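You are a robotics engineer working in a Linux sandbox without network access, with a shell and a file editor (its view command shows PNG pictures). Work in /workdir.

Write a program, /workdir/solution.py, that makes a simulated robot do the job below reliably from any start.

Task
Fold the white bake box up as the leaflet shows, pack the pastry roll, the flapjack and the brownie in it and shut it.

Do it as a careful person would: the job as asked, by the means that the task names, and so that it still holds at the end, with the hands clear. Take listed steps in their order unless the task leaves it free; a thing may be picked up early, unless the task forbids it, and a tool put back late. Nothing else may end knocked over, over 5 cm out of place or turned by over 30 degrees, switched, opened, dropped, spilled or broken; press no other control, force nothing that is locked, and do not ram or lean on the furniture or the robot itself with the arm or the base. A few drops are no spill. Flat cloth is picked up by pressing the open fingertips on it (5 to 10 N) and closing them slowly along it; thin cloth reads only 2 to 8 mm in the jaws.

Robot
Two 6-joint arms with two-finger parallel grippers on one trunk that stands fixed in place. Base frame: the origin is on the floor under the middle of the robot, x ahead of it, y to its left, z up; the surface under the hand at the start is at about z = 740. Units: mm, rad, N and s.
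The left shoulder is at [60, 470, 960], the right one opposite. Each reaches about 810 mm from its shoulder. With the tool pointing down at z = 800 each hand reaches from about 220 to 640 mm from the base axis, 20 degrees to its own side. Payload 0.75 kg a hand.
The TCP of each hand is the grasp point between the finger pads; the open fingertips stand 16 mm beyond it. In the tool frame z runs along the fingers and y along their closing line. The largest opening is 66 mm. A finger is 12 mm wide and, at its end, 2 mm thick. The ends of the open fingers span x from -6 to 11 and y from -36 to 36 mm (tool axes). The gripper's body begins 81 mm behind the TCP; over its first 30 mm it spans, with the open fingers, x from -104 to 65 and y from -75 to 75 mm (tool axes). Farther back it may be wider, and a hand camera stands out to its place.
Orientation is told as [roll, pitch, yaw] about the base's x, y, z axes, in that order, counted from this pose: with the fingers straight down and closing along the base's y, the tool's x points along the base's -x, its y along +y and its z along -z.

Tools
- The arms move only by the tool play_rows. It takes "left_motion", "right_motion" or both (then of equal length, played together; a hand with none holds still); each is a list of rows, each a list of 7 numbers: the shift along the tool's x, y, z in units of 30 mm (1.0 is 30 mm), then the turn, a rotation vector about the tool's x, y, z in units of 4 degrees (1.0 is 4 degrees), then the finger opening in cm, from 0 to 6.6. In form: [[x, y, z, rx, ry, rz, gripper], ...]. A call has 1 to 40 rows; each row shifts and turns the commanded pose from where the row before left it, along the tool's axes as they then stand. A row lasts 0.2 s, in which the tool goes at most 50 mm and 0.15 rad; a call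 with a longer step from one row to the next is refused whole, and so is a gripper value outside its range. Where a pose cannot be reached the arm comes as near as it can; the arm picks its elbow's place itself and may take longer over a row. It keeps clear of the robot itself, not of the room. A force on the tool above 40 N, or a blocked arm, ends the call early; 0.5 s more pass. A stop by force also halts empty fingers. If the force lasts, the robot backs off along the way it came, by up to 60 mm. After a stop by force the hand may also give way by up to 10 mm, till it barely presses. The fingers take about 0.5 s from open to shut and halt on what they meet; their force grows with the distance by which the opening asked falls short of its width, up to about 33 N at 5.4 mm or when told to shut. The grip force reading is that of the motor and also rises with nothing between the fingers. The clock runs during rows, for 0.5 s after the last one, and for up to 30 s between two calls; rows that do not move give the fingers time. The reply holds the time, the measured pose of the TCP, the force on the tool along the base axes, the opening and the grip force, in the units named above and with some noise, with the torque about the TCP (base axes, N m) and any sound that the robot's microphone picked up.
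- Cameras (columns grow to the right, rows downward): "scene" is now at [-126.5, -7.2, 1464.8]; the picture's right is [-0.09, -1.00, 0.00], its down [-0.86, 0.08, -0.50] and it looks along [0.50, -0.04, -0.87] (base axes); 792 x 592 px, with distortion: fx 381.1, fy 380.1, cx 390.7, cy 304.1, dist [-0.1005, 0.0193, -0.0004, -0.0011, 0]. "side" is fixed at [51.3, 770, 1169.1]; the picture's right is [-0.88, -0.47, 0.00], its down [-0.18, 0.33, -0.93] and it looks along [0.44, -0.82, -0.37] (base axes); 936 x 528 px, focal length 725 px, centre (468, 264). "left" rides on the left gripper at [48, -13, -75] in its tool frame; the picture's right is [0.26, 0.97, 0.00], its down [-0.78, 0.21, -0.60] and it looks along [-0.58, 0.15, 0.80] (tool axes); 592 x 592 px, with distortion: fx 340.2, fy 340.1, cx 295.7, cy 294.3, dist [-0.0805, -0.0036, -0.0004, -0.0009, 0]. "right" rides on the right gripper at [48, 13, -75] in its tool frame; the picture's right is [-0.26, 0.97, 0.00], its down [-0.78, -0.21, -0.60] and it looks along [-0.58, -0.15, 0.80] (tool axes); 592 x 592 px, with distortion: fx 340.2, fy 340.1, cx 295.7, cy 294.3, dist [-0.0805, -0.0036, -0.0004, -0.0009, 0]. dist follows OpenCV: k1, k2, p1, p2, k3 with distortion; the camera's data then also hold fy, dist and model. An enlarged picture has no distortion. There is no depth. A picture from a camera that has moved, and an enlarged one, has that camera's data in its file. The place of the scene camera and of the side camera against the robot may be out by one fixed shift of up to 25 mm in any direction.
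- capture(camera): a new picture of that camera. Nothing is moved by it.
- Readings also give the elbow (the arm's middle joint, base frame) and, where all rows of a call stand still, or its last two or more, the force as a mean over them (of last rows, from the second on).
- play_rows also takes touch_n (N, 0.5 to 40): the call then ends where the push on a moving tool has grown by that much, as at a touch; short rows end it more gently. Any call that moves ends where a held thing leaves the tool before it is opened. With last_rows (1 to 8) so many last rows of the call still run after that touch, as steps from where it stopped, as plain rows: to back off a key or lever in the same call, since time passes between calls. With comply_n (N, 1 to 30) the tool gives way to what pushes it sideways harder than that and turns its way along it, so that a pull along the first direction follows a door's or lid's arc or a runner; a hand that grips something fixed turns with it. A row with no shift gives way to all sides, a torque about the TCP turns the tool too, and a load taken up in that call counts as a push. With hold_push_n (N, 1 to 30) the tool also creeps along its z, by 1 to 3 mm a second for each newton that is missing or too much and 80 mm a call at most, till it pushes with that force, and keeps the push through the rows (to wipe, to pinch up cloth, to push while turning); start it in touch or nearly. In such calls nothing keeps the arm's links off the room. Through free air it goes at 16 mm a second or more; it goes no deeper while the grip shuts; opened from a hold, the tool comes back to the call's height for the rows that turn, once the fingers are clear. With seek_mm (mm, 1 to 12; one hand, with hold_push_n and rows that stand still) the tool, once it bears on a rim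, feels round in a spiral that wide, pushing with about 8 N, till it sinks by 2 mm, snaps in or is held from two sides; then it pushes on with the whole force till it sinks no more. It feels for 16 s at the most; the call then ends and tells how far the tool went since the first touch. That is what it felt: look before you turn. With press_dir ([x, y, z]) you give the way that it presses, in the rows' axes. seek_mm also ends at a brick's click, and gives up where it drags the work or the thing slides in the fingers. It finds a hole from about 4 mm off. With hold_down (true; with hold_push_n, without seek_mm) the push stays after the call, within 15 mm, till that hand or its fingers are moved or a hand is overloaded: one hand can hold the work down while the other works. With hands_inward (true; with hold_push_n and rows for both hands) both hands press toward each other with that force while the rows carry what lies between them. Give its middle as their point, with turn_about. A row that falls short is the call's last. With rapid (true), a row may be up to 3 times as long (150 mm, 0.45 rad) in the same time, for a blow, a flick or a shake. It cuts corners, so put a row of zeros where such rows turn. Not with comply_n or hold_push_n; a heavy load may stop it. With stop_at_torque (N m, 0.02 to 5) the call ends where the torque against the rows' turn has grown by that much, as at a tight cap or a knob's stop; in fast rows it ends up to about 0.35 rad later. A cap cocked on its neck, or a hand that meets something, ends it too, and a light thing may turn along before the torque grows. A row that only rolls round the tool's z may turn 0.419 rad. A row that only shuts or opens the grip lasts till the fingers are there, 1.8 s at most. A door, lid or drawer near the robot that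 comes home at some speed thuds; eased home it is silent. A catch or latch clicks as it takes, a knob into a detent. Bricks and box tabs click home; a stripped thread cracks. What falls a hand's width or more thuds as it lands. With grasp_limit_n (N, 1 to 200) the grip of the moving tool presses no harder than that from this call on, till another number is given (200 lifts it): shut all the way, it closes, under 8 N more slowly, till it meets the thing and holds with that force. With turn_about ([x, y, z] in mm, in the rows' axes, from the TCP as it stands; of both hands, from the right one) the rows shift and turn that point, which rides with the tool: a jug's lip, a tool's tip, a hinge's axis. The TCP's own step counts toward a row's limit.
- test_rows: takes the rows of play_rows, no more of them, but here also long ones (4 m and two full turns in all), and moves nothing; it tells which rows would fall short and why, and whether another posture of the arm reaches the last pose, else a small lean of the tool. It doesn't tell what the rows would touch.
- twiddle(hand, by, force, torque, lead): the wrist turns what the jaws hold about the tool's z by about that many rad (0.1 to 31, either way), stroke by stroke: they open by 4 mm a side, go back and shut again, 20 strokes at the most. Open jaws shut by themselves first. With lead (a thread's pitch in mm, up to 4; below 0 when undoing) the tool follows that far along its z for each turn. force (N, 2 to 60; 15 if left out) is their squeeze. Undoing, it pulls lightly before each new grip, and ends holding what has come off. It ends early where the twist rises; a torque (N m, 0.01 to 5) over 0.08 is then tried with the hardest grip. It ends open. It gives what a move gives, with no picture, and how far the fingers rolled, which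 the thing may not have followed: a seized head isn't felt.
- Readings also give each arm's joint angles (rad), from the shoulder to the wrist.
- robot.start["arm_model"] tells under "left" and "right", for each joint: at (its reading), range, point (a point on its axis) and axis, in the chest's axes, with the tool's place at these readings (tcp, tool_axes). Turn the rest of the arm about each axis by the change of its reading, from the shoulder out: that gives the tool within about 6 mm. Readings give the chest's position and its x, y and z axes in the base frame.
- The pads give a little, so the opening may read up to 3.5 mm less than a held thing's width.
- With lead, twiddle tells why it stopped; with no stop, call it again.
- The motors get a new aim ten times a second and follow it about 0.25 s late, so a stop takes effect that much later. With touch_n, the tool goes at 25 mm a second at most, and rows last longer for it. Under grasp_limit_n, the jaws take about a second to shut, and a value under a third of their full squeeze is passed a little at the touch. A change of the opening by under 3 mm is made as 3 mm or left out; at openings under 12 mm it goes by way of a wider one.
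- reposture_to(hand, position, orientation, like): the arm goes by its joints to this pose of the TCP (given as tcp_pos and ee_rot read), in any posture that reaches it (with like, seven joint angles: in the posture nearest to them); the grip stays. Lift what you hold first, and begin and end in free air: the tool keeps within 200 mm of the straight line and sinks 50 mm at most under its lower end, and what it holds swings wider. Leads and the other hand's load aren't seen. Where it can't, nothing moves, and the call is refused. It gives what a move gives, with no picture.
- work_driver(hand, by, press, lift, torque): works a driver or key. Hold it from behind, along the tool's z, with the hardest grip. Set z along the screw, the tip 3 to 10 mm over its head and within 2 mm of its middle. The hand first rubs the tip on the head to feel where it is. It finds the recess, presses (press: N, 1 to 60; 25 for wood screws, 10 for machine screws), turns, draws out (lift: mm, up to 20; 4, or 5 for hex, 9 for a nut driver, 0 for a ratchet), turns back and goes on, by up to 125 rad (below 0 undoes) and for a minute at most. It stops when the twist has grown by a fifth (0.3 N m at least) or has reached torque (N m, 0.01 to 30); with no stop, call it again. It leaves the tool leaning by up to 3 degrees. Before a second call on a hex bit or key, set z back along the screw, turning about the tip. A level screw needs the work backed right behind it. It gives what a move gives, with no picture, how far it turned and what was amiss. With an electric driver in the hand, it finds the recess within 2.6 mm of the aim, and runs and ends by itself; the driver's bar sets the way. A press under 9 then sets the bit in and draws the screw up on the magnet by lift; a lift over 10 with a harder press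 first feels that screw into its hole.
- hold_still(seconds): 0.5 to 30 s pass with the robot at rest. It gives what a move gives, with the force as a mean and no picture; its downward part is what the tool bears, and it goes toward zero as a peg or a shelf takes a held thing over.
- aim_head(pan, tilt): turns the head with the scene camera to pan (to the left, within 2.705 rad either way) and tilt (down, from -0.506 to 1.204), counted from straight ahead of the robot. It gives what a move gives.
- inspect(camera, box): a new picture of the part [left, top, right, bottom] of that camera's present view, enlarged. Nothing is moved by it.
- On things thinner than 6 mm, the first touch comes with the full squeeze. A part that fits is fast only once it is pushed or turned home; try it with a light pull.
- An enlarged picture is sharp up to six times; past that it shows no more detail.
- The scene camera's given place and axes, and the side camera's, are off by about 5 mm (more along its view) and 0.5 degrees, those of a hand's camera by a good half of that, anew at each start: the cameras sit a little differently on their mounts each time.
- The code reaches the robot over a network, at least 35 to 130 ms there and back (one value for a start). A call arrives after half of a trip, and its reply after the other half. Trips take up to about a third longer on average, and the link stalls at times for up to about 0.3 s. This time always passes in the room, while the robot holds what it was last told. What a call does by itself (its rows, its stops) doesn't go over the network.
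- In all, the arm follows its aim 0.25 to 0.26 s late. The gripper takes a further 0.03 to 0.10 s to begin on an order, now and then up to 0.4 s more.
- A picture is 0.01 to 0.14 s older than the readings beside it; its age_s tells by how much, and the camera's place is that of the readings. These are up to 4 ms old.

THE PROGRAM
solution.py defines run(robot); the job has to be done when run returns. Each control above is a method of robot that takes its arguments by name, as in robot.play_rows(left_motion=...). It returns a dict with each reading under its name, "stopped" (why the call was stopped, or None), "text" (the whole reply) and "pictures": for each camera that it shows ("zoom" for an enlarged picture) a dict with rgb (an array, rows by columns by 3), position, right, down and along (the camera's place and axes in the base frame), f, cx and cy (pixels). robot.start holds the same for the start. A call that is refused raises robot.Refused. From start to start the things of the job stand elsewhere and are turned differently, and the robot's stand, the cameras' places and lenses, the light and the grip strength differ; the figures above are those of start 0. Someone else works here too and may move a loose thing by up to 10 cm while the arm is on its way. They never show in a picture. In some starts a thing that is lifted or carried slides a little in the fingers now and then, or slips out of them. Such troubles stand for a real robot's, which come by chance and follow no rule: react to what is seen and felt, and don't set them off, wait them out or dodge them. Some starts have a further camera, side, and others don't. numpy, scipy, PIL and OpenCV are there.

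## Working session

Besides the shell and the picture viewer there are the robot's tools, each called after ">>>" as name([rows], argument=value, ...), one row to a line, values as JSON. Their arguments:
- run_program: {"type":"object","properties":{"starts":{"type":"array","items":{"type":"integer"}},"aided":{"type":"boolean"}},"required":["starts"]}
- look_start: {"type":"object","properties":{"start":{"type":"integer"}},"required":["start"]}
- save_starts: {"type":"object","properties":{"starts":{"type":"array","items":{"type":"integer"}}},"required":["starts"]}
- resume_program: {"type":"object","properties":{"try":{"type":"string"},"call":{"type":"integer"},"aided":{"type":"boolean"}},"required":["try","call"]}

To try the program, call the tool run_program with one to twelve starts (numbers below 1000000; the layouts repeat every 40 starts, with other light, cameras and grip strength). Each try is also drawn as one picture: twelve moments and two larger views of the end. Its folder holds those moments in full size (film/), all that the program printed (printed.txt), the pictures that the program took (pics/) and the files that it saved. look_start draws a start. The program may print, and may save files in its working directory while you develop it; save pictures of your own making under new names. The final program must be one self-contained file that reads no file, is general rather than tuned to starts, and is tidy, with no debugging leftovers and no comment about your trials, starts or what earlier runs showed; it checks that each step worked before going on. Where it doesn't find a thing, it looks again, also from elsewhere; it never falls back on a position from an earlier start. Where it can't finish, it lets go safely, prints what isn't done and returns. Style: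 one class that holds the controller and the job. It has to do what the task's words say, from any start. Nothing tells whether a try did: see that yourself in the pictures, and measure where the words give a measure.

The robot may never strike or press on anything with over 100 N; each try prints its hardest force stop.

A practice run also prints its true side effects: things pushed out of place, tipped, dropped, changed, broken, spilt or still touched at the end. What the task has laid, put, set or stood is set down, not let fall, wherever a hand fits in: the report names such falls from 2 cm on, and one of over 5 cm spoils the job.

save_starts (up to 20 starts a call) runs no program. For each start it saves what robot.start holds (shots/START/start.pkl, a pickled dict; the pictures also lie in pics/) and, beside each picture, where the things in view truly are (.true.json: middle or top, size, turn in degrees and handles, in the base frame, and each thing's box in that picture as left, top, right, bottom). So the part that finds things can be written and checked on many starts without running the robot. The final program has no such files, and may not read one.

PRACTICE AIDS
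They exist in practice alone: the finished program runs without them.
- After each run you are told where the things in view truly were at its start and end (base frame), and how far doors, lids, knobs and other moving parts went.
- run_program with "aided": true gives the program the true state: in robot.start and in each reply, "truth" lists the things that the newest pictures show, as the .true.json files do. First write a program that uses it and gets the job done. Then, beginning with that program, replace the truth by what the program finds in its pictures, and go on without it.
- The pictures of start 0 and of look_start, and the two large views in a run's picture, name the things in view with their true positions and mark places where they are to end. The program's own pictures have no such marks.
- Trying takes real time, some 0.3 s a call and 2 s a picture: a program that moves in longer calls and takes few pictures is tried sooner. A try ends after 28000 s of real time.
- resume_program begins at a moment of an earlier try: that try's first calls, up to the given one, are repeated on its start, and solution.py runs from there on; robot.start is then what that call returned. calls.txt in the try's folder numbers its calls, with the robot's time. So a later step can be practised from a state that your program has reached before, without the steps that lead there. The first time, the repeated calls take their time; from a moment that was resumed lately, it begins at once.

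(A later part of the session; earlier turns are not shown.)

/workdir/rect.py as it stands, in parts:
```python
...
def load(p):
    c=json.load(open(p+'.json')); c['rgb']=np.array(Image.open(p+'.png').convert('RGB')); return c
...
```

```bash
cd /workdir; ls; ls dev runs; cat dev/core.py
```

```text
dev
geo.py
pics
rect.py
runs
shots
solution.py
start0
v
dev:
__pycache__
an1.py
an2.py
an3.py
an4.py
an5.py
an6.py
an7.py
an8.py
an9.py
core.py
kin.py
lab.py
mont.py
probe.py
vis0.py

runs:
003_start0
004_start0
005_start0
006_start16
007_start16
008_start16
009_start16
010_start16
import numpy as np, cv2
from scipy.optimize import least_squares
from scipy.spatial.transform import Rotation as Rot

HANDS = ('left', 'right')
SIDE = {'left': -1, 'right': 1}
SHOULDER = {'left': np.array([60., 470, 960]), 'right': np.array([60., -470, 960])}
UPPER, CRANK, FORE, HAND = np.hypot(300, 60), np.arctan2(60, 300), 300., 200.
Q_MIN = np.array([-3.05, -1.81, 0.04, -3.05, -1.83, -3.05])
Q_MAX = np.array([3.05, 1.22, 3.10, 3.05, 2.19, 3.05])
STIFF = np.array([200., 130, 160, 60, 100, 40])
DOWN = np.diag([-1., 1, -1])
FLANGE = np.array([[0, 0, 1.], [0, 1, 0], [-1, 0, 0]])
TIP = np.array([3.8, 0, 16.3])
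TABLE = 740.
CARD = 3.
EX, EY, EZ = np.eye(3)

HALF_OUTLINE = [(0, 180), (33, 180), (34, 183), (66, 183), (67, 180), (85.5, 180), (88.6, 126), (92.4, 126),
                (94.6, 129.5), (130.5, 129.5), (140, 110.5), (140, 72), (142, 72), (142, -72), (140, -72),
                (140, -110.5), (130.5, -129.5), (94.6, -129.5), (91.4, -125), (87, -125), (87, -132), (97, -134),
                (110, -146), (122, -163), (129.5, -179), (129.5, -239.5), (87, -255), (87, -263.5), (82, -263.5),
                (70.5, -305.5), (0, -305.5)]
OUTLINE = np.array(HALF_OUTLINE + [(-x, y) for x, y in HALF_OUTLINE[::-1]], float)


def turn(axis, angle):
    x, y, z = np.asarray(axis, float) / np.linalg.norm(axis)
    k = np.array([[0, -z, y], [z, 0, -x], [-y, x, 0]])
    return np.eye(3) + np.sin(angle) * k + (1 - np.cos(angle)) * k @ k


def rx(a):
    c, s = np.cos(a), np.sin(a)
    return np.array([[1, 0, 0], [0, c, -s], [0, s, c]])


def ry(a):
    c, s = np.cos(a), np.sin(a)
    return np.array([[c, 0, s], [0, 1, 0], [-s, 0, c]])


def rz(a):
    c, s = np.cos(a), np.sin(a)
    return np.array([[c, -s, 0], [s, c, 0], [0, 0, 1]])


def rotvec(m):
    return Rot.from_matrix(m).as_rotvec()


def rotmat(v):
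    return Rot.from_rotvec(v).as_matrix()


def unit(v):
    v = np.asarray(v, float)
    return v / (np.linalg.norm(v, axis=-1, keepdims=True) + 1e-12)


def chain(hand, q):
    s, base = SIDE[hand], SHOULDER[hand]
    heading = rz(s * q[0])
    elbow = base + heading @ ry(q[1] + CRANK)[:, 2] * UPPER
    fore = heading @ ry(q[1] + q[2] - np.pi / 2)
    wrist = elbow + fore[:, 0] * FORE
    rolled = fore @ rx(s * q[3])
    bent = rolled @ ry(q[4])
    tool = bent @ rx(s * q[5]) @ FLANGE
    points = np.array([base, base, elbow, wrist, wrist, wrist])
    axes = np.array([s * EZ, heading[:, 1], heading[:, 1], s * fore[:, 0], rolled[:, 1], s * bent[:, 0]])
    return wrist + tool[:, 2] * HAND, tool, points, axes


def fk(hand, q):
    return chain(hand, q)[:2]


def ik(hand, p, tool, near=None):
    s = SIDE[hand]
    w = p - tool[:, 2] * HAND - SHOULDER[hand]
    heading, r, d = np.arctan2(w[1], w[0]), np.hypot(w[0], w[1]), np.linalg.norm(w)
    if not 60 < d < UPPER + FORE - 0.3:
        return None
    a = np.arctan2(r, w[2]) - np.arccos((UPPER ** 2 + d * d - FORE ** 2) / (2 * UPPER * d))
    f = np.arctan2(UPPER * np.cos(a) - w[2], r - UPPER * np.sin(a))
    m = (rz(heading) @ ry(f)).T @ tool @ FLANGE.T
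    q = np.array([s * heading, a - CRANK, f - a + CRANK + np.pi / 2, s * np.arctan2(m[1, 0], -m[2, 0]),
                  np.arccos(np.clip(m[0, 0], -1, 1)), s * np.arctan2(m[0, 1], m[0, 2])])
    if near is None:
        return q
    flipped = q * [1, 1, 1, 1, -1, 1] + [0, 0, 0, np.pi, 0, np.pi]
    return min((near + (x - near + np.pi) % (2 * np.pi) - np.pi for x in (q, flipped)),
               key=lambda x: np.abs(x - near).sum())


def gravity(hand, q):
    _, tool, points, axes = chain(hand, q)
    base, elbow, wrist = points[0], points[2], points[3]
    torque = np.zeros(6)
    for mass, centre, last in ((0.8, base + 0.6 * (elbow - base), 2), (0.9, elbow + 0.6 * (wrist - elbow), 3),
                               (0.65, wrist + tool @ [-10, 0, 85], 6)):
        arm = (centre - points[:last]) / 1000
        torque[:last] += 9.81 * mass * (axes[:last, 1] * arm[:, 0] - axes[:last, 0] * arm[:, 1])
    return torque


def project(pic, points, pos, axes):
    d = (points - pos) @ axes
    z = np.maximum(d[..., 2], 1.)
    x, y = d[..., 0] / z, d[..., 1] / z
    if 'dist' in pic:
        k1, k2, p1, p2, k3 = pic['dist']
        r = np.minimum(x * x + y * y, 2.5)
        s = 1 + k1 * r + k2 * r * r + k3 * r ** 3
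        x, y = x * s + 2 * p1 * x * y + p2 * (r + 2 * x * x), y * s + p1 * (r + 2 * y * y) + 2 * p2 * x * y
    return np.stack([pic['cx'] + pic['f'] * x, pic['cy'] + pic.get('fy', pic['f']) * y], -1)


def told_pose(pic):
    return np.array(pic['position'], float), np.stack([pic['right'], pic['down'], pic['along']], 1).astype(float)


def sample(image, uv):
    uv = uv.astype(np.float32)
    return cv2.remap(image, uv[..., 0], uv[..., 1], cv2.INTER_LINEAR, borderMode=cv2.BORDER_REPLICATE)


def mount(hand):
    s = SIDE[hand]
    axes = np.array([[-0.2568 * s, -0.7752, -0.5772], [0.9665, -0.206 * s, -0.1534 * s], [0, -0.5973, 0.802]])
    return np.array([47.85, 12.3 * s, -74.6]), Rot.from_matrix(axes).as_matrix()


def image_normals(pic, cam, points, tangents, outward):
    uv = project(pic, points, *cam)
    normal = unit((project(pic, points + 0.1 * tangents, *cam) - uv)[:, ::-1] * [1, -1])
    normal *= np.where(((project(pic, points + 0.1 * outward, *cam) - uv) * normal).sum(1) < 0, -1, 1)[:, None]
    return uv, normal


def peak(score, steps):
    rows = np.arange(len(score))
    k = np.clip(score.argmax(1), 1, score.shape[1] - 2)
    a, b, c = score[rows, k - 1], score[rows, k], score[rows, k + 1]
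    shift = np.clip(0.5 * (a - c) / np.minimum(a - 2 * b + c, -1e-6), -0.5, 0.5)
    return steps[k] + shift * (steps[1] - steps[0]), b


def outline_samples(step=6):
    points, tangents = [], []
    for a, b in zip(OUTLINE[:-1], OUTLINE[1:]):
        length = np.linalg.norm(b - a)
        if length > 12:
            for s in np.linspace(4, length - 4, max(1, int((length - 6) / step)) + 1):
                points.append([*(a + (b - a) * s / length), CARD])
                tangents.append([*((b - a) / length), 0])
    return np.array(points), np.array(tangents), np.cross(EZ, tangents)


def finger_samples(opening):
    points, tangents, outward = [], [], []
    for s in (1, -1):
        h = s * opening / 2
        for a, b, out, n in (([-1.07, h, 16.36], [8.61, h, 16.36], EZ, 6),
                             ([-1.07, h, 16.36], [-15.07, h + s * 3.76, -23.64], -EX, 12),
                             ([8.61, h + s * 2.66, 16.36], [13.81, h + s * 12.88, -8.64], [0, s, 0.4], 10)):
            along = np.subtract(b, a)
            margin = 1.5 / np.linalg.norm(along)
            for u in np.linspace(margin, 1 - margin, n):
                points.append(a + u * along)
                tangents.append(unit(along))
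                outward.append(out)
    return np.array(points), np.array(tangents), np.array(outward, float)


class Core:
    def __init__(self, robot):
        self.robot = robot
        self.last = robot.start
        self.calls = 0
        self.offset = {h: np.zeros(6) for h in HANDS}
        self.cam_error = {h: np.zeros(6) for h in (*HANDS, 'scene')}
        self.slide = {h: np.zeros(6) for h in HANDS}
        self.bias = {h: np.zeros((2, 6)) for h in HANDS}
        self.load = {h: np.zeros(3) for h in HANDS}
        self.grip = {h: 66. for h in HANDS}
        self.sent = {h: self.read_q(h) for h in HANDS}
        self.goal = {h: self.read_q(h) for h in HANDS}
        self.box = None

    def call(self, name, **args):
        reply = getattr(self.robot, name)(**args)
        self.last = {**self.last, **reply}
        self.calls += 1
        return reply

    # ---- arms
    def read_q(self, hand):
        coarse = np.delete(np.array(self.last[hand + '_joint angles'], float), 2)
        tool = Rot.from_euler('xyz', self.last[hand + '_ee_rot']).as_matrix() @ DOWN
        fine = ik(hand, np.array(self.last[hand + '_tcp_pos'], float), tool, coarse)
        return coarse if fine is None or np.abs(fine - coarse).max() > 0.006 else (fine + coarse) / 2

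    def tip_pose(self, hand, q):
        p, tool = fk(hand, q + self.offset[hand])
        return p + tool @ TIP, tool

    def pose(self, hand):
        return self.tip_pose(hand, self.read_q(hand))

    def aim(self, hand):
        return self.tip_pose(hand, self.goal[hand])

    def solve(self, hand, tip, tool, near=None):
        q = ik(hand, tip - tool @ TIP, tool, None if near is None else near + self.offset[hand])
        if q is None:
            return None
        q = q - self.offset[hand]
        return q if (q > Q_MIN + 0.01).all() and (q < Q_MAX - 0.01).all() else None

    def drive(self, hand, q, slide, load):
        """Joint command under which the arm comes to q, sliding as told and pushing with the given force."""
        g = gravity(hand, q)
        sag = np.array([0, 3.0, 4.0, 15, 0, 0]) * g
        friction = np.array([3.5, 17 + 0.7 * abs(g[1]), 10, 3.5, 4.5, 4.5])
        learnt = (self.bias[hand][0] * (1 - slide) + self.bias[hand][1] * (1 + slide)) / 2
        p, tool, points, axes = chain(hand, q)
        push = np.cross(axes, p + tool @ TIP - points) @ load / 1000 / STIFF
        return np.clip(q + (slide * friction - sag) / 1000 + learnt + push, Q_MIN, Q_MAX)

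    def rows(self, hand, steps):
        out = []
        for q, grip, load in steps:
            self.slide[hand] = np.clip(self.slide[hand] + (q - self.goal[hand]) / 0.002, -1, 1)
            command = self.drive(hand, q, self.slide[hand], load)
            (p0, t0), (p1, t1) = fk(hand, self.sent[hand]), fk(hand, command)
            out.append([*(t0.T @ (p1 - p0) / 30), *(np.degrees(rotvec(t0.T @ t1)) / 4), grip / 10])
            self.goal[hand], self.sent[hand], self.grip[hand], self.load[hand] = q, command, grip, load
        return [[float(x) for x in row] for row in out]

    def play(self, plans, **options):
        count = max(len(steps) for steps in plans.values())
        for first in range(0, count, 40):
            size = min(40, count - first)
            motions = {}
            for hand, steps in plans.items():
                steps = (steps + steps[-1:] * count)[first:first + size]
                motions[hand + '_motion'] = self.rows(hand, steps)
            reply = self.call('play_rows', **motions, **options)
            if reply['stopped']:
                print('STOPPED', reply['stopped'])
                for hand in plans:
                    self.resync(hand)
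                return False
        return True

    def resync(self, hand):
        q = self.read_q(hand)
        p, tool = fk(hand, q)
        self.call('reposture_to', hand=hand, position=[float(x) for x in p],
                  orientation=[float(x) for x in Rot.from_matrix(tool @ DOWN).as_euler('xyz')])
        self.sent[hand], self.goal[hand] = q, self.read_q(hand)
        self.slide[hand], self.load[hand] = np.zeros(6), np.zeros(3)

    def plan(self, hand, *points, speed=100, spin=0.45):
        """Steps along straight lines through (tip, tool, grip, load) waypoints; None keeps the last value."""
        q, grip, load = self.goal[hand], self.grip[hand], self.load[hand]
        tip, tool = self.aim(hand)
        steps = []
        for point in points:
            new = [old if x is None else x for x, old in zip((*point, None, None, None), (tip, tool, grip, load))]
            twist = rotvec(new[1] @ tool.T)
            count = int(np.ceil(max(np.linalg.norm(new[0] - tip) / speed, np.linalg.norm(twist) / spin,
                                    np.linalg.norm(new[3] - load) / 15, 0.1) / 0.2))
            for u in np.arange(1, count + 1) / count:
                q = self.solve(hand, tip + u * (new[0] - tip), rotmat(u * twist) @ tool, q)
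                if q is None:
                    raise RuntimeError(f'the {hand} hand cannot reach {np.round(new[0])}')
                steps.append((q, grip + u * (new[2] - grip), load + u * (new[3] - load)))
            tip, tool, grip, load = new
        return steps

    def move(self, hand, *points, speed=100, spin=0.45, **options):
        return self.play({hand: self.plan(hand, *points, speed=speed, spin=spin)}, **options)

    def swing(self, hand, tip, tool, grip=None):
        """Move by the joints, in free air."""
        start, end = self.goal[hand], self.solve(hand, tip, tool)
        if end is None:
            raise RuntimeError(f'the {hand} hand cannot reach {np.round(tip)}')
        change = np.abs(end - start)
        count = int(max(change @ [700, 650, 500, 200, 220, 0] / 26, change.sum() / 0.1, 1)) + 1
        grip = self.grip[hand] if grip is None else grip
        self.play({hand: [(start + (end - start) * u, grip, np.zeros(3)) for u in np.arange(1, count + 1) / count]})

    def settle(self, hand, tolerance=0.7, tries=4):
        """In free air: take out what friction and sag have left between the aim and the readings."""
        for _ in range(tries):
            error = self.goal[hand] - self.read_q(hand)
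            wrong = np.abs(error) * [550, 500, 350, 200, 220, 60] > tolerance
            if not wrong.any():
                return
            slide = self.slide[hand]
            for j in np.flatnonzero(wrong):
                if abs(slide[j]) > 0.9:
                    self.bias[hand][int(slide[j] > 0), j] += np.clip(error[j], -0.015, 0.015)
                slide[j] = np.sign(error[j])
            self.play({hand: [(self.goal[hand], self.grip[hand], self.load[hand])] * 2})

    # ---- cameras
    def picture(self, camera, box=None):
        if box is None:
            pic = dict(self.call('capture', camera=camera)['pictures'][camera])
        else:
            pic = dict(self.call('inspect', camera=camera, box=[int(x) for x in box])['pictures']['zoom'])
        pic['camera'] = camera
        if camera in HANDS:
            pos, axes = told_pose(pic)
            at, turned = mount(camera)
            tool = Rot.from_matrix(axes @ turned.T).as_matrix()
            pic['q'] = ik(camera, pos - tool @ at, tool, self.read_q(camera))
            pic['opening'] = self.last[camera + '_opening']
        return pic

    def cam_pose(self, pic, offset=None, error=None):
        camera = pic['camera']
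        error = self.cam_error[camera] if error is None else error
        if camera == 'scene':
            pos, axes = told_pose(pic)
            return pos + error[:3], rotmat(error[3:]) @ axes
        p, tool = fk(camera, pic['q'] + (self.offset[camera] if offset is None else offset))
        at, turned = mount(camera)
        return p + tool @ (at + error[:3]), tool @ rotmat(error[3:]) @ turned

    def world(self, points, box=None):
        x, y, yaw = self.box if box is None else box
        return np.asarray(points, float) @ rz(yaw).T + [x, y, TABLE]

    def outline_edges(self, pic, cam, reach):
        """Where the flat blank's outline lies in a picture: (points of the blank, pixels, normals)."""
        if 'smooth' not in pic:
            pic['smooth'] = cv2.GaussianBlur(pic['rgb'].astype(np.float32), (0, 0), 0.8)
        points, tangents, outward = outline_samples()
        spin = rz(self.box[2]).T
        uv, normal = image_normals(pic, cam, self.world(points), tangents @ spin, outward @ spin)
        steps = np.arange(-reach - 6, reach + 6.01, 0.5)
        rgb = sample(pic['smooth'], uv[:, None] + normal[:, None] * steps[:, None])
        blue, tint = rgb[..., 2], (rgb[..., 0] - rgb[..., 2]) / (rgb[..., 0] + rgb[..., 2] + 10)
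        score = (blue[:, 10:-14] - blue[:, 14:-10]) * (tint[:, 24:] - tint[:, 6:-18] > 0.1)
        shift, strength = peak(score, steps[12:-12])
        found = uv + normal * shift[:, None]
        height, width = pic['rgb'].shape[:2]
        good = (strength > 8) & (found > 4).all(1) & (found < [width - 5, height - 5]).all(1)
        good &= (self.world(points) - cam[0]) @ cam[1][:, 2] > 30
        return points[good], found[good], normal[good]

    def lock_outline(self, pic, cam, reaches=(40, 25, 12, 6, 3)):
        """Free fit of a camera's pose to the flat blank; gives the edge points that agree."""
        for reach in reaches:
            points, found, normal = self.outline_edges(pic, cam, reach)
            if len(points) < 25:
                return None
            places = self.world(points)
            centre = places.mean(0)

            def moved(x):
                spin = rotmat(x[3:] / 200)
                return centre + spin @ (cam[0] - centre) + x[:3], spin @ cam[1]

            fit = least_squares(lambda x: np.r_[((project(pic, places, *moved(x)) - found) * normal).sum(1),
                                                x * 0.01 * reach], np.zeros(6), loss='cauchy', f_scale=reach / 6)
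            cam = moved(fit.x)
        good = np.abs(fit.fun[:-6]) < 0.8
        if good.sum() < 40 or good.mean() < 0.7:
            return None
        return dict(pic=pic, points=points[good], found=found[good], normal=normal[good], cam=cam)

    def lock_fingers(self, hand, pics):
        """Edge points of the open fingers in the hand's camera."""
        grey = np.max([cv2.GaussianBlur(p['rgb'].astype(np.float32).mean(2), (0, 0), 0.7) for p in pics], 0)
        dark = np.percentile(grey, 10)
        grey = np.minimum(grey, 2 * dark + 60)
        points, tangents, outward = finger_samples(pics[0]['opening'])
        at, turned = mount(hand)
        pic, error = pics[0], np.zeros(3)
        for reach in (30, 18, 8, 4, 3):
            uv, normal = image_normals(pic, (at + error, turned), points, tangents, outward)
            steps = np.arange(-reach - 1, reach + 1.01, 0.25)
            line = sample(grey, uv[:, None] + normal[:, None] * steps[:, None])
            shift, strength = peak(line[:, 8:] - line[:, :-8], steps[4:-4])
            found, good = uv + normal * shift[:, None], strength > 12
            fit = least_squares(lambda x: np.r_[((project(pic, points, at + x, turned) - found) * normal).sum(1) * good,
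                                                x * 0.03 * reach], error, loss='cauchy', f_scale=reach / 6)
            error = fit.x
        good &= np.abs(fit.fun[:-3]) < 1.2
        return dict(pic=pic, points=points[good], found=found[good], normal=normal[good])

    def adjust(self, views, fingers):
        """Joint offsets, camera mounts and the blank's place that explain all views together."""
        def misfit(view, places, cam):
            return ((project(view['pic'], places, *cam) - view['found']) * view['normal']).sum(1)

        def split(x):
            return ({'left': x[0:6], 'right': x[6:12]}, {'left': x[12:18], 'right': x[18:24], 'scene': x[24:30]},
                    x[30:33])

        spread = np.r_[[0.015, 0.015, 0.015, 0.05, 0.03, 0.05] * 2, ([3.] * 3 + [0.004] * 3) * 2,
                       [15.] * 3, [0.01] * 3, 100, 100, 1]
        start = np.r_[self.offset['left'], self.offset['right'], self.cam_error['left'], self.cam_error['right'],
                      self.cam_error['scene'], self.box]
        prior = np.r_[np.zeros(30), self.box]

        def residuals(y):
            offset, error, box = split(y * spread + prior)
            out = []
            for view in views:
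                camera = view['pic']['camera']
                cam = self.cam_pose(view['pic'], offset.get(camera), error[camera])
                out.append(misfit(view, self.world(view['points'], box), cam) / 2)
            for hand, view in fingers.items():
                at, turned = mount(hand)
                out.append(misfit(view, view['points'], (at + error[hand][:3], rotmat(error[hand][3:]) @ turned)))
            return np.concatenate(out + [y])

        fit = least_squares(residuals, (start - prior) / spread, loss='soft_l1', f_scale=1.5, max_nfev=25)
        self.offset, self.cam_error, self.box = split(fit.x * spread + prior)
        ends = np.cumsum([len(v['points']) for v in views])
        return [2 * np.sqrt(np.mean(r ** 2)) for r in np.split(fit.fun, ends)[:-1]]
```

```bash
cd /workdir; cat dev/lab.py; cat solution.py; cat dev/mont.py; cat runs/010_start16/printed.txt | head -60
```

```text
import pickle, os
from core import *
np.set_printoptions(precision=1,suppress=True,linewidth=200)
D=np.radians
SHORT={'right side':'R','left side':'L','front wall':'F','wall top':'T','inner wall':'I','back wall':'B','lid':'Lid','lid flap':'Flap','right lid wing':'RW','left lid wing':'LW','right front ear':'RF','left front ear':'LF','right back ear':'RB','left back ear':'LB'}
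class LabMixin:
    def truth(self):
        return {t['name']:t for t in self.last.get('truth',[])}
    def true_box(self):
        T=self.truth(); b=T['white bake box']; c=np.array(b['centre'][:2]); 
        ref={'right side':(-91.5,0),'left side':(91.5,0),'front wall':(0,74),'back wall':(0,-74)}
        A=[(0,0)];B=[c]
        for k,v in ref.items():
            if 'white bake box '+k in T: A.append(v);B.append(T['white bake box '+k]['pivot'][:2])
        A=np.array(A,float);B=np.array(B,float); a=A-A.mean(0); bb=B-B.mean(0)
        yaw=np.arctan2((a[:,0]*bb[:,1]-a[:,1]*bb[:,0]).sum(),(a*bb).sum()) if len(A)>1 else D(b['yaw']-180)
        y2=D(b['yaw']); y2=yaw+(y2-yaw+np.pi/2)%np.pi-np.pi/2
        return np.array([*(B.mean(0)-rz(yaw)[:2,:2]@A.mean(0)),(yaw+y2)/2])
    def say(self,tag,*hands):
        T=self.truth(); s=f'[{self.calls}] {tag}:'
        b=T.get('white bake box')
        if b: s+=f" box {[int(x) for x in b['centre']]} {b['yaw']:.0f} t{b['tilt']}"
        s+=' '+' '.join(f"{v}{T['white bake box '+k]['now']:.0f}" for k,v in SHORT.items() if 'white bake box '+k in T and abs(T['white bake box '+k]['now'])>0.6)
        for h in hands:
            p,R=self.pose(h); a,_=self.aim(h); B=rz(self.box[2])
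            s+=f" | {h[0]} tip {B.T@(p-self.world([0,0,0]))} e {B.T@(p-a)} w{self.last[h+'_opening']:.0f} g{self.last[h+'_finger_force']:.0f}"
        for l in self.last.get('text','').split('\n'):
            if 'sound' in l or 'heard' in l or 'micro' in l: s+=' '+l
        print(s)
    def save(self,name):
        d={k:v for k,v in self.__dict__.items() if k not in('robot','last')}
        pickle.dump(d,open(name+'.pkl','wb')); print('saved',name,'at call',self.calls)
    def restore(self,path):
        self.__dict__.update(pickle.load(open(path,'rb')))
    def snap(self,camera='scene',centre=(0,0,20),size=170):
        if not hasattr(self,'full'): self.full={}
        if camera not in self.full:
            p=self.picture(camera); self.full[camera]={k:v for k,v in p.items() if k!='rgb'}
        p=self.full[camera]; pos,ax=told_pose(p); c=self.world(centre); u=project(p,c,pos,ax); r=size*p['f']/np.linalg.norm(c-pos)
        W,H=(792,592) if camera=='scene' else (936,528); a=H/W
        return self.picture(camera,[max(0,u[0]-r),max(0,u[1]-r*a),min(W,u[0]+r),min(H,u[1]+r*a)])
    def tool(self,yaw,lean=0,toward=0):
        """box-frame tool: yaw of closing line from box y; hand leans by lean toward azimuth 'toward' (deg)"""
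        return rz(self.box[2])@turn([-np.sin(D(toward)),np.cos(D(toward)),0],D(lean))@rz(D(yaw))@DOWN
    def park(self,h):
        self.swing(h,np.array([330.,-SIDE[h]*470,930]),DOWN)
    def calibrate(self,hands=HANDS):
        self.box=self.true_box(); views=[];fingers={}
        for h in HANDS: self.resync(h)
        for h in HANDS: self.park(h)
        c=self.world([0,-60,0]); self.call('aim_head',pan=float(np.arctan2(c[1],c[0]+110)),tilt=0.9)
        pic=self.snap(centre=(0,-60,0),size=300); v=self.lock_outline(pic,self.cam_pose(pic)); views.append(v)
        for h in hands:
            s=SIDE[h]; pics=[]; az=np.degrees(np.arctan2(*(SHOULDER[h]-c)[1::-1])-self.box[2])
            for (x,y,z),yaw,lean,to in [((-60,-40,190),0,0,0),((-70,-40,130),0,30,az+40),((-30,-60,140),90*s,25,az),((-40,30,120),45*s,35,az-50),((-20,0,150),-60*s,30,az),((-60,20,100),20*s,20,az+90),((-60,0,110),-20*s,40,az+10)]:
                tip=self.world([x,y+(70 if h=='left' else 0),z]); R=self.tool(yaw,lean,to)
                if self.solve(h,tip,R) is None: print('skip',h,x,y,z); continue
                self.swing(h,tip,R); e0=self.pose(h)[0]-self.aim(h)[0]; self.settle(h); pic=self.picture(h); pics.append(pic)
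                v=self.lock_outline(pic,self.cam_pose(pic)); print(h,e0,self.pose(h)[0]-self.aim(h)[0],self.calls,v and len(v['points']))
                if v: views.append(v)
            fingers[h]=self.lock_fingers(h,pics); self.park(h)
        print('rms',np.round(self.adjust(views,fingers),2).tolist(),[len(f['points']) for f in fingers.values()])
        for h in hands: print(h,'off',np.degrees(self.offset[h]),'cam',self.cam_error[h][:3],np.degrees(self.cam_error[h][3:]),'bias',(self.bias[h]*1000).round().tolist())
        print('scene',self.cam_error['scene'][:3],np.degrees(self.cam_error['scene'][3:]),'box',self.box*[1,1,57.3],'true',self.true_box()*[1,1,57.3])
    def play(self,plans,**o):
        ok=super().play(plans,**o)
        for h in plans: LOG.append(dict(h=h,sent=self.sent[h].copy(),goal=self.goal[h].copy(),slide=self.slide[h].copy(),q=self.read_q(h),load=self.load[h].copy(),n=len(plans[h]),call=self.calls,F=self.last[h+'_contact_force']))
        return ok
    def mark(self,name,h='right'):
        self.move(h,(None,)); self.save(name); pickle.dump(LOG,open('log.pkl','wb'))
LOG=[]
class Lab(LabMixin,Core): pass
import sys; sys.path.insert(0,'/workdir/dev')
from lab import *
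def run(robot):
    j=Lab(robot); j.restore('/workdir/runs/009_start16/end.pkl')
    W=j.world; dn=np.array([0,0,-1.]); Z=np.zeros(3); h='right'
    def ang(): return j.truth()['white bake box right side']['now']
    def sync(): j.box=j.true_box()+[-1.3,-1,0]
    def pt(roll,w,z=0,g=None,d=7.5):
        R=j.tool(90,roll,0); a=rz(j.box[2])@[-np.cos(D(roll)),0,np.sin(D(roll))]
        return W([-91.5+d,0,3+z])+a*w/2,R,w if g is None else g
    sync()
    j.move(h,pt(-2,66,40),pt(-2,66,5)); j.settle(h); j.move(h,pt(-2,66),(None,None,None,8*dn),speed=20); j.say('down',h)
    j.move(h,pt(-2,58),pt(-2,52,g=0),grasp_limit_n=5); j.say('sq',h)
    for r in (5,10,15,20,25,30):
        j.move(h,pt(r,j.last['right_opening']-2,g=0),spin=0.2); j.say(f'roll{r}',h)
    j.snap('side',(-100,0,25),70)
    j.move(h,pt(30,66),grasp_limit_n=200); j.say('open',h); j.move(h,(None,None,None,Z),pt(10,66,30)); j.say('up',h); j.mark('p2')
    for roll,wait in ((0,0),(0,0),(0,15),(15,0),(30,0),(40,0)):
        sync(); a=ang(); w0=min(66,51*max(0,np.cos(D(a)))+16) if a<85 else 45
        j.move(h,pt(0,w0,60,d=2+(w0-14)/2*(a>=85)),pt(0,w0,3,d=2+(w0-14)/2*(a>=85))); 
        if a<85:
            j.move(h,pt(0,w0,d=2),(None,None,None,6*dn),speed=20)
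            for w in np.linspace(w0,3,5)[1:]: j.move(h,pt(0,w,d=2),speed=15); j.say(f' w{w:.0f}',h) if roll==0 and wait==0 and a<60 else 0
        j.move(h,pt(0,3,d=1.5,g=0),grasp_limit_n=15); j.say('pinch',h)
        if roll: j.move(h,pt(roll,3,d=1.5,g=0),spin=0.25); j.say(f'roll{roll}',h)
        if wait: j.call('hold_still',seconds=wait)
        if roll in(0,40) and wait==0 and (a<60 or roll): j.snap('side',(-100,0,25),70)
        j.move(h,(*pt(max(0,roll-20),3,d=1.5,g=0),Z),spin=0.25); j.move(h,(None,None,45),grasp_limit_n=200); j.move(h,(j.aim(h)[0]+[0,0,60],)); j.say('free')
        j.call('hold_still',seconds=5); j.say('5s')
    j.snap('side',(-100,0,25),120); j.say('end'); j.mark('end')
import sys,glob,numpy as np,cv2
from PIL import Image
# mont.py run [first] [cols] [width] : montage of the program's pictures
run=sorted(glob.glob(f'/workdir/runs/{sys.argv[1]}*'))[-1]
sel=sys.argv[2] if len(sys.argv)>2 else ':'
cols=int(sys.argv[3]) if len(sys.argv)>3 else 3; w=int(sys.argv[4]) if len(sys.argv)>4 else 460
fs=[f for f in sorted(glob.glob(run+'/pics/*.png'),key=lambda f:int(f.split('/')[-1].split('_')[0])) if '/000_' not in f]
fs=eval(f'fs[{sel}]') if ':' in sel else [fs[int(i)] for i in sel.split(',')]
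h=int(w*0.66); ims=[]
for f in fs:
    im=np.array(Image.open(f).convert('RGB')); im=(255*np.clip(im/np.percentile(im,99.5),0,1)**0.8).astype(np.uint8)
    k=min(w/im.shape[1],h/im.shape[0]); im=cv2.resize(im,None,fx=k,fy=k,interpolation=cv2.INTER_AREA)
    o=np.zeros((h,w,3),np.uint8); o[:im.shape[0],:im.shape[1]]=im[:h,:w]; cv2.putText(o,f.split('/')[-1][:-4],(3,14),0,.45,(255,0,0),1); ims.append(o)
while len(ims)%cols: ims.append(ims[0]*0)
Image.fromarray(np.vstack([np.hstack(ims[i:i+cols]) for i in range(0,len(ims),cols)])).save('/workdir/v/a.png'); print(len(fs))
[139] down: box [400, -52, 741] -178 t0 R23 | r tip [-116.4   -0.5    0.4] e [ 0.6 -0.5 -1.4] w66 g0
[140] sq: box [399, -52, 741] -178 t0 R23 | r tip [-111.1   -0.9    0.7] e [-1.2 -0.9 -1.4] w54 g0
[141] roll5: box [399, -52, 741] -178 t0 R30 | r tip [-110.1   -0.9    3.6] e [-0.4 -0.9 -1.6] w49 g6
[142] roll10: box [399, -52, 741] -178 t0 R36 | r tip [-109.6   -1.     5.9] e [-2.3 -1.  -1.2] w49 g5
[143] roll15: box [399, -52, 741] -178 t0 R42 | r tip [-108.7   -0.7    8.2] e [-2.1 -0.7 -0.9] w48 g4
[144] roll20: box [401, -52, 741] -178 t0 R46 | r tip [-108.6   -1.1    9.6] e [-2.9 -1.1 -1.3] w46 g5
[145] roll25: box [401, -52, 741] -178 t0 R52 | r tip [-107.6   -0.7   11.9] e [-3.9 -0.7 -0.3] w45 g4
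[146] roll30: box [402, -52, 741] -178 t0 R56 | r tip [-106.6   -0.6   13.4] e [-3.9 -0.6 -0.4] w43 g6
[148] open: box [408, -53, 741] -179 t0 R26 | r tip [-111.3   -0.8   18.9] e [ 1.2 -0.8 -0.6] w66 g0
[149] up: box [407, -54, 741] -179 t0 R26 | r tip [-116.3    0.6   40.8] e [0.2 0.6 2.1] w66 g0
saved p2 at call 150
[153]  w47: box [403, -54, 741] -179 t0 R23 | r tip [-117.4   -2.4    1.6] e [-4.4 -2.4 -1.4] w46 g0
[154]  w32: box [409, -51, 741] -179 t0 R28 | r tip [-113.     1.8    4.6] e [-7.4  1.8  1.6] w38 g17
STOPPED stopped in row 3 (right hand): the force on the tool passed its limit at 40 N (the readings are from after the stop); the commanded pose is now the measured one
[156]  w18: box [413, -49, 741] -180 t0 R27 | r tip [-111.5    4.1    7.1] e [0. 0. 0.] w36 g0
[157]  w3: box [430, -43, 741] -180 t0 R43 F1 | r tip [-94.6  10.2  19. ] e [-3.6 10.2 16. ] w17 g28
[158] pinch: box [430, -43, 741] -180 t0 R43 F1 | r tip [-94.2  10.5  19.3] e [-2.7 10.5 16.3] w17 g15
[162] free: box [431, -43, 741] -180 t0 R27 F1
[163] 5s: box [431, -43, 741] -180 t0 R27 F1
[166]  w47: box [426, -44, 741] 180 t0 R23 | r tip [-119.2   -1.5    1.9] e [-6.2 -1.5 -1.1] w47 g0
[167]  w32: box [433, -43, 741] 179 t0 R27 F1 | r tip [-112.5    0.6    5.2] e [-6.9  0.6  2.2] w37 g14
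STOPPED stopped in row 3 (right hand): the force on the tool passed its limit at 40 N (the readings are from after the stop); the commanded pose is now the measured one
[169]  w18: box [440, -41, 741] 179 t0 R31 F1 | r tip [-109.     4.5   10.5] e [0. 0. 0.] w31 g1
[170]  w3: box [454, -36, 741] 178 t0 R46 F1 | r tip [-93.8  11.6  21.2] e [-2.8 11.6 18.2] w15 g26
[171] pinch: box [454, -36, 741] 178 t0 R46 F1 | r tip [-94.   11.6  21. ] e [-2.5 11.6 18. ] w15 g15
[175] free: box [454, -36, 741] 178 t0 R27 F1
[176] 5s: box [454, -36, 741] 178 t0 R27 F1
[183] pinch: box [469, -32, 741] 177 t0 R42 F1 | r tip [-99.6   6.7  12.8] e [-8.1  6.7  9.8] w24 g15
[187] free: box [469, -33, 742] 177 t0 R27
[188] 5s: box [469, -33, 742] 177 t0 R27
STOPPED stopped in row 3 (right hand): the force on the tool passed its limit at 40 N (the readings are from after the stop); the commanded pose is now the measured one
[196] pinch: box [486, -27, 741] 175 t0 R55 | r tip [-95.    9.9  22.8] e [-3.5  9.9 19.8] w13 g15
[197] roll15: box [486, -27, 741] 175 t0 R69 | r tip [-89.5  10.2  27.5] e [ 1.9 10.2 24.1] w13 g15
[200] free: box [484, -30, 742] 176 t0 R34
[201] 5s: box [484, -30, 742] 176 t0 R34
STOPPED stopped in row 3 (right hand): the held thing left the tool; the commanded pose is now the measured one
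[209] pinch: box [484, -29, 743] 176 t1 R88 | r tip [-91.1  -0.3   3.4] e [ 0.4 -0.3  0.4] w2 g16
Traceback (most recent call last):
  File "solution.py", line 25, in run
    if roll: j.move(h,pt(roll,3,d=1.5,g=0),spin=0.25); j.say(f'roll{roll}',h)
             ~~~~~~^^^^^^^^^^^^^^^^^^^^^^^^^^^^^^^^^^
  File "/workdir/dev/core.py", line 285, in move
    return self.play({hand: self.plan(hand, *points, speed=speed, spin=spin)}, **options)
                            ~~~~~~~~~^^^^^^^^^^^^^^^^^^^^^^^^^^^^^^^^^^^^^^^
  File "/workdir/dev/core.py", line 279, in plan
    raise RuntimeError(f'the {hand} hand cannot reach {np.round(new[0])}')
RuntimeError: the right hand cannot reach [392. -25. 744.]
```

View /workdir/start0/pics/000_scene.png

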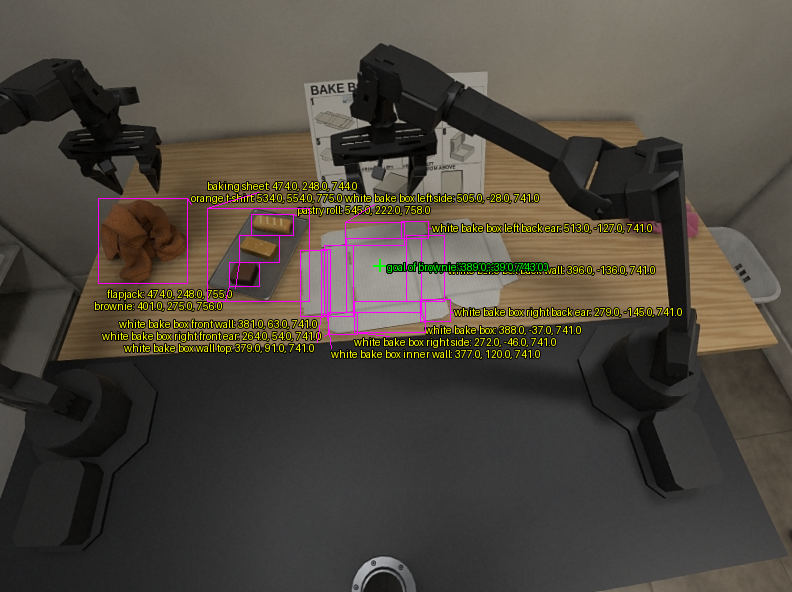

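```bash
cd /workdir; ls v pics start0 start0/pics; ls runs/010_start16 runs/010_start16/pics; python3 -c "
import json
d=json.load(open('shots/16/pics/000_scene.true.json'))
print(json.dumps(d)[:3500])"; python3 dev/mont.py 010
```

```text
pics:

start0:
pics

start0/pics:
000_left.json
000_left.png
000_right.json
000_right.png
000_scene.json
000_scene.png
000_side.json
000_side.png

v:
a.png
leaf.png
rect.png
scenes0.png
scenes1.png
scenes2.png
scenes3.png
runs/010_start16:
calls.txt
film
film.png
log.pkl
p2.pkl
pics
printed.txt
solution.py

runs/010_start16/pics:
178_zoom.json
178_zoom.png
191_zoom.json
191_zoom.png
205_zoom.json
205_zoom.png
{"time_s": 0.0, "things": [{"name": "white bake box", "centre": [400.0, -53.0, 741.0], "size": [183.0, 148.0, 3.0], "yaw": -178.0, "tilt": 0, "foot_top_z": [740.0, 743.0], "box": [456, 316, 541, 409]}, {"name": "pastry roll", "centre": [580.0, 286.0, 758.0], "size": [100.0, 40.0, 28.0], "yaw": -76.0, "tilt": 0, "foot_top_z": [744.0, 772.0], "box": [346, 249, 390, 267]}, {"name": "white bake box inside", "top": [400.0, -55.0, 743.0], "size": [156.0, 111.0], "yaw": -178.0}, {"name": "flapjack", "centre": [506.0, 273.0, 755.0], "size": [85.0, 38.0, 22.0], "yaw": -85.0, "tilt": 0, "foot_top_z": [744.0, 766.0], "box": [342, 270, 383, 294]}, {"name": "brownie", "centre": [429.0, 260.0, 756.0], "size": [52.0, 48.0, 24.0], "yaw": -72.0, "tilt": 0, "foot_top_z": [744.0, 768.0], "box": [343, 297, 369, 320]}, {"name": "white bake box right side", "centre": [283.0, -56.0, 741.0], "moves": "turns", "axis": [-0.03, 1.0, 0.0], "pivot": [308.0, -56.0, 741.0], "now": 0.0, "shut_open": [90.0, 0.0], "box": [452, 389, 534, 434]}, {"name": "white bake box back wall", "centre": [403.0, -153.0, 741.0], "moves": "turns", "axis": [-1.0, -0.03, 0.0], "pivot":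 [402.0, -127.0, 741.0], "now": -0.0, "shut_open": [90.0, 0.0], "box": [535, 331, 566, 414]}, {"name": "white bake box right back ear", "centre": [286.0, -156.0, 741.0], "handles": [[291.0, -178.0, 741.0]], "moves": "turns", "axis": [-1.0, -0.03, 0.0], "pivot": [284.0, -127.0, 741.0], "now": 0.0, "shut_open": [90.0, 0.0], "box": [531, 408, 566, 437]}, {"name": "white bake box front wall", "centre": [397.0, 47.0, 741.0], "moves": "turns", "axis": [1.0, 0.03, 0.0], "pivot": [398.0, 21.0, 741.0], "now": -0.0, "shut_open": [90.0, 0.0], "box": [429, 311, 471, 390]}, {"name": "white bake box right front ear", "centre": [280.0, 43.0, 741.0], "handles": [[284.0, 66.0, 741.0]], "moves": "turns", "axis": [1.0, 0.03, 0.0], "pivot": [280.0, 14.0, 741.0], "now": -0.0, "shut_open": [90.0, 0.0], "box": [422, 384, 458, 413]}, {"name": "white bake box wall top", "centre": [396.0, 75.0, 741.0], "moves": "turns", "axis": [1.0, 0.03, 0.0], "pivot": [396.0, 72.0, 741.0], "now": -0.0, "shut_open": [90.0, 0.0], "box": [426, 312, 447, 382]}, {"name": "white bake box left side", "centre": [517.0, -50.0, 741.0], "moves": "turns", "axis": [0.03, -1.0, 0.0], "pivot": [491.0, -51.0, 741.0], "now": 0.0, "shut_open": [90.0, 0.0], "box": [472, 299, 541, 331]}, {"name": "white bake box inner wall", "centre": [396.0, 104.0, 741.0], "handles": [[395.0, 121.0, 741.0]], "moves": "turns", "axis": [1.0, 0.03, 0.0], "pivot": [396.0, 79.0, 741.0], "now": -0.0, "shut_open": [90.0, 0.0], "box": [402, 308, 444, 381]}, {"name": "baking sheet", "centre": [506.0, 273.0, 744.0], "size": [160.0, 250.0, 8.0], "yaw": -80.0, "tilt": 0, "foot_top_z": [740.0, 748.0], "box": [316, 245, 404, 333]}, {"name": "white bake box left back ear", "centre": [520.0, -149.0, 741.0], "handles": [[510.0, -171.0, 741.0]], "moves": "turns",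 "axis": [-1.0, -0.03, 0.0], "pivot": [520.0, -121.0, 741.0], "now": 0.0, "shut_open": [90.0, 0.0], "box": [540, 313, 568, 335]}, {"name": "white bake box lid", "centre": [405.0, -247.0, 741.0], "moves": "turns", "axis": [-1.0, -0.03, 0.0], "pivot": [403.0, -178.0, 741.0], "now": 0.0, "shut_open": [90.0, 0.0], "box": [562, 337, 640, 431]}]}
3
```

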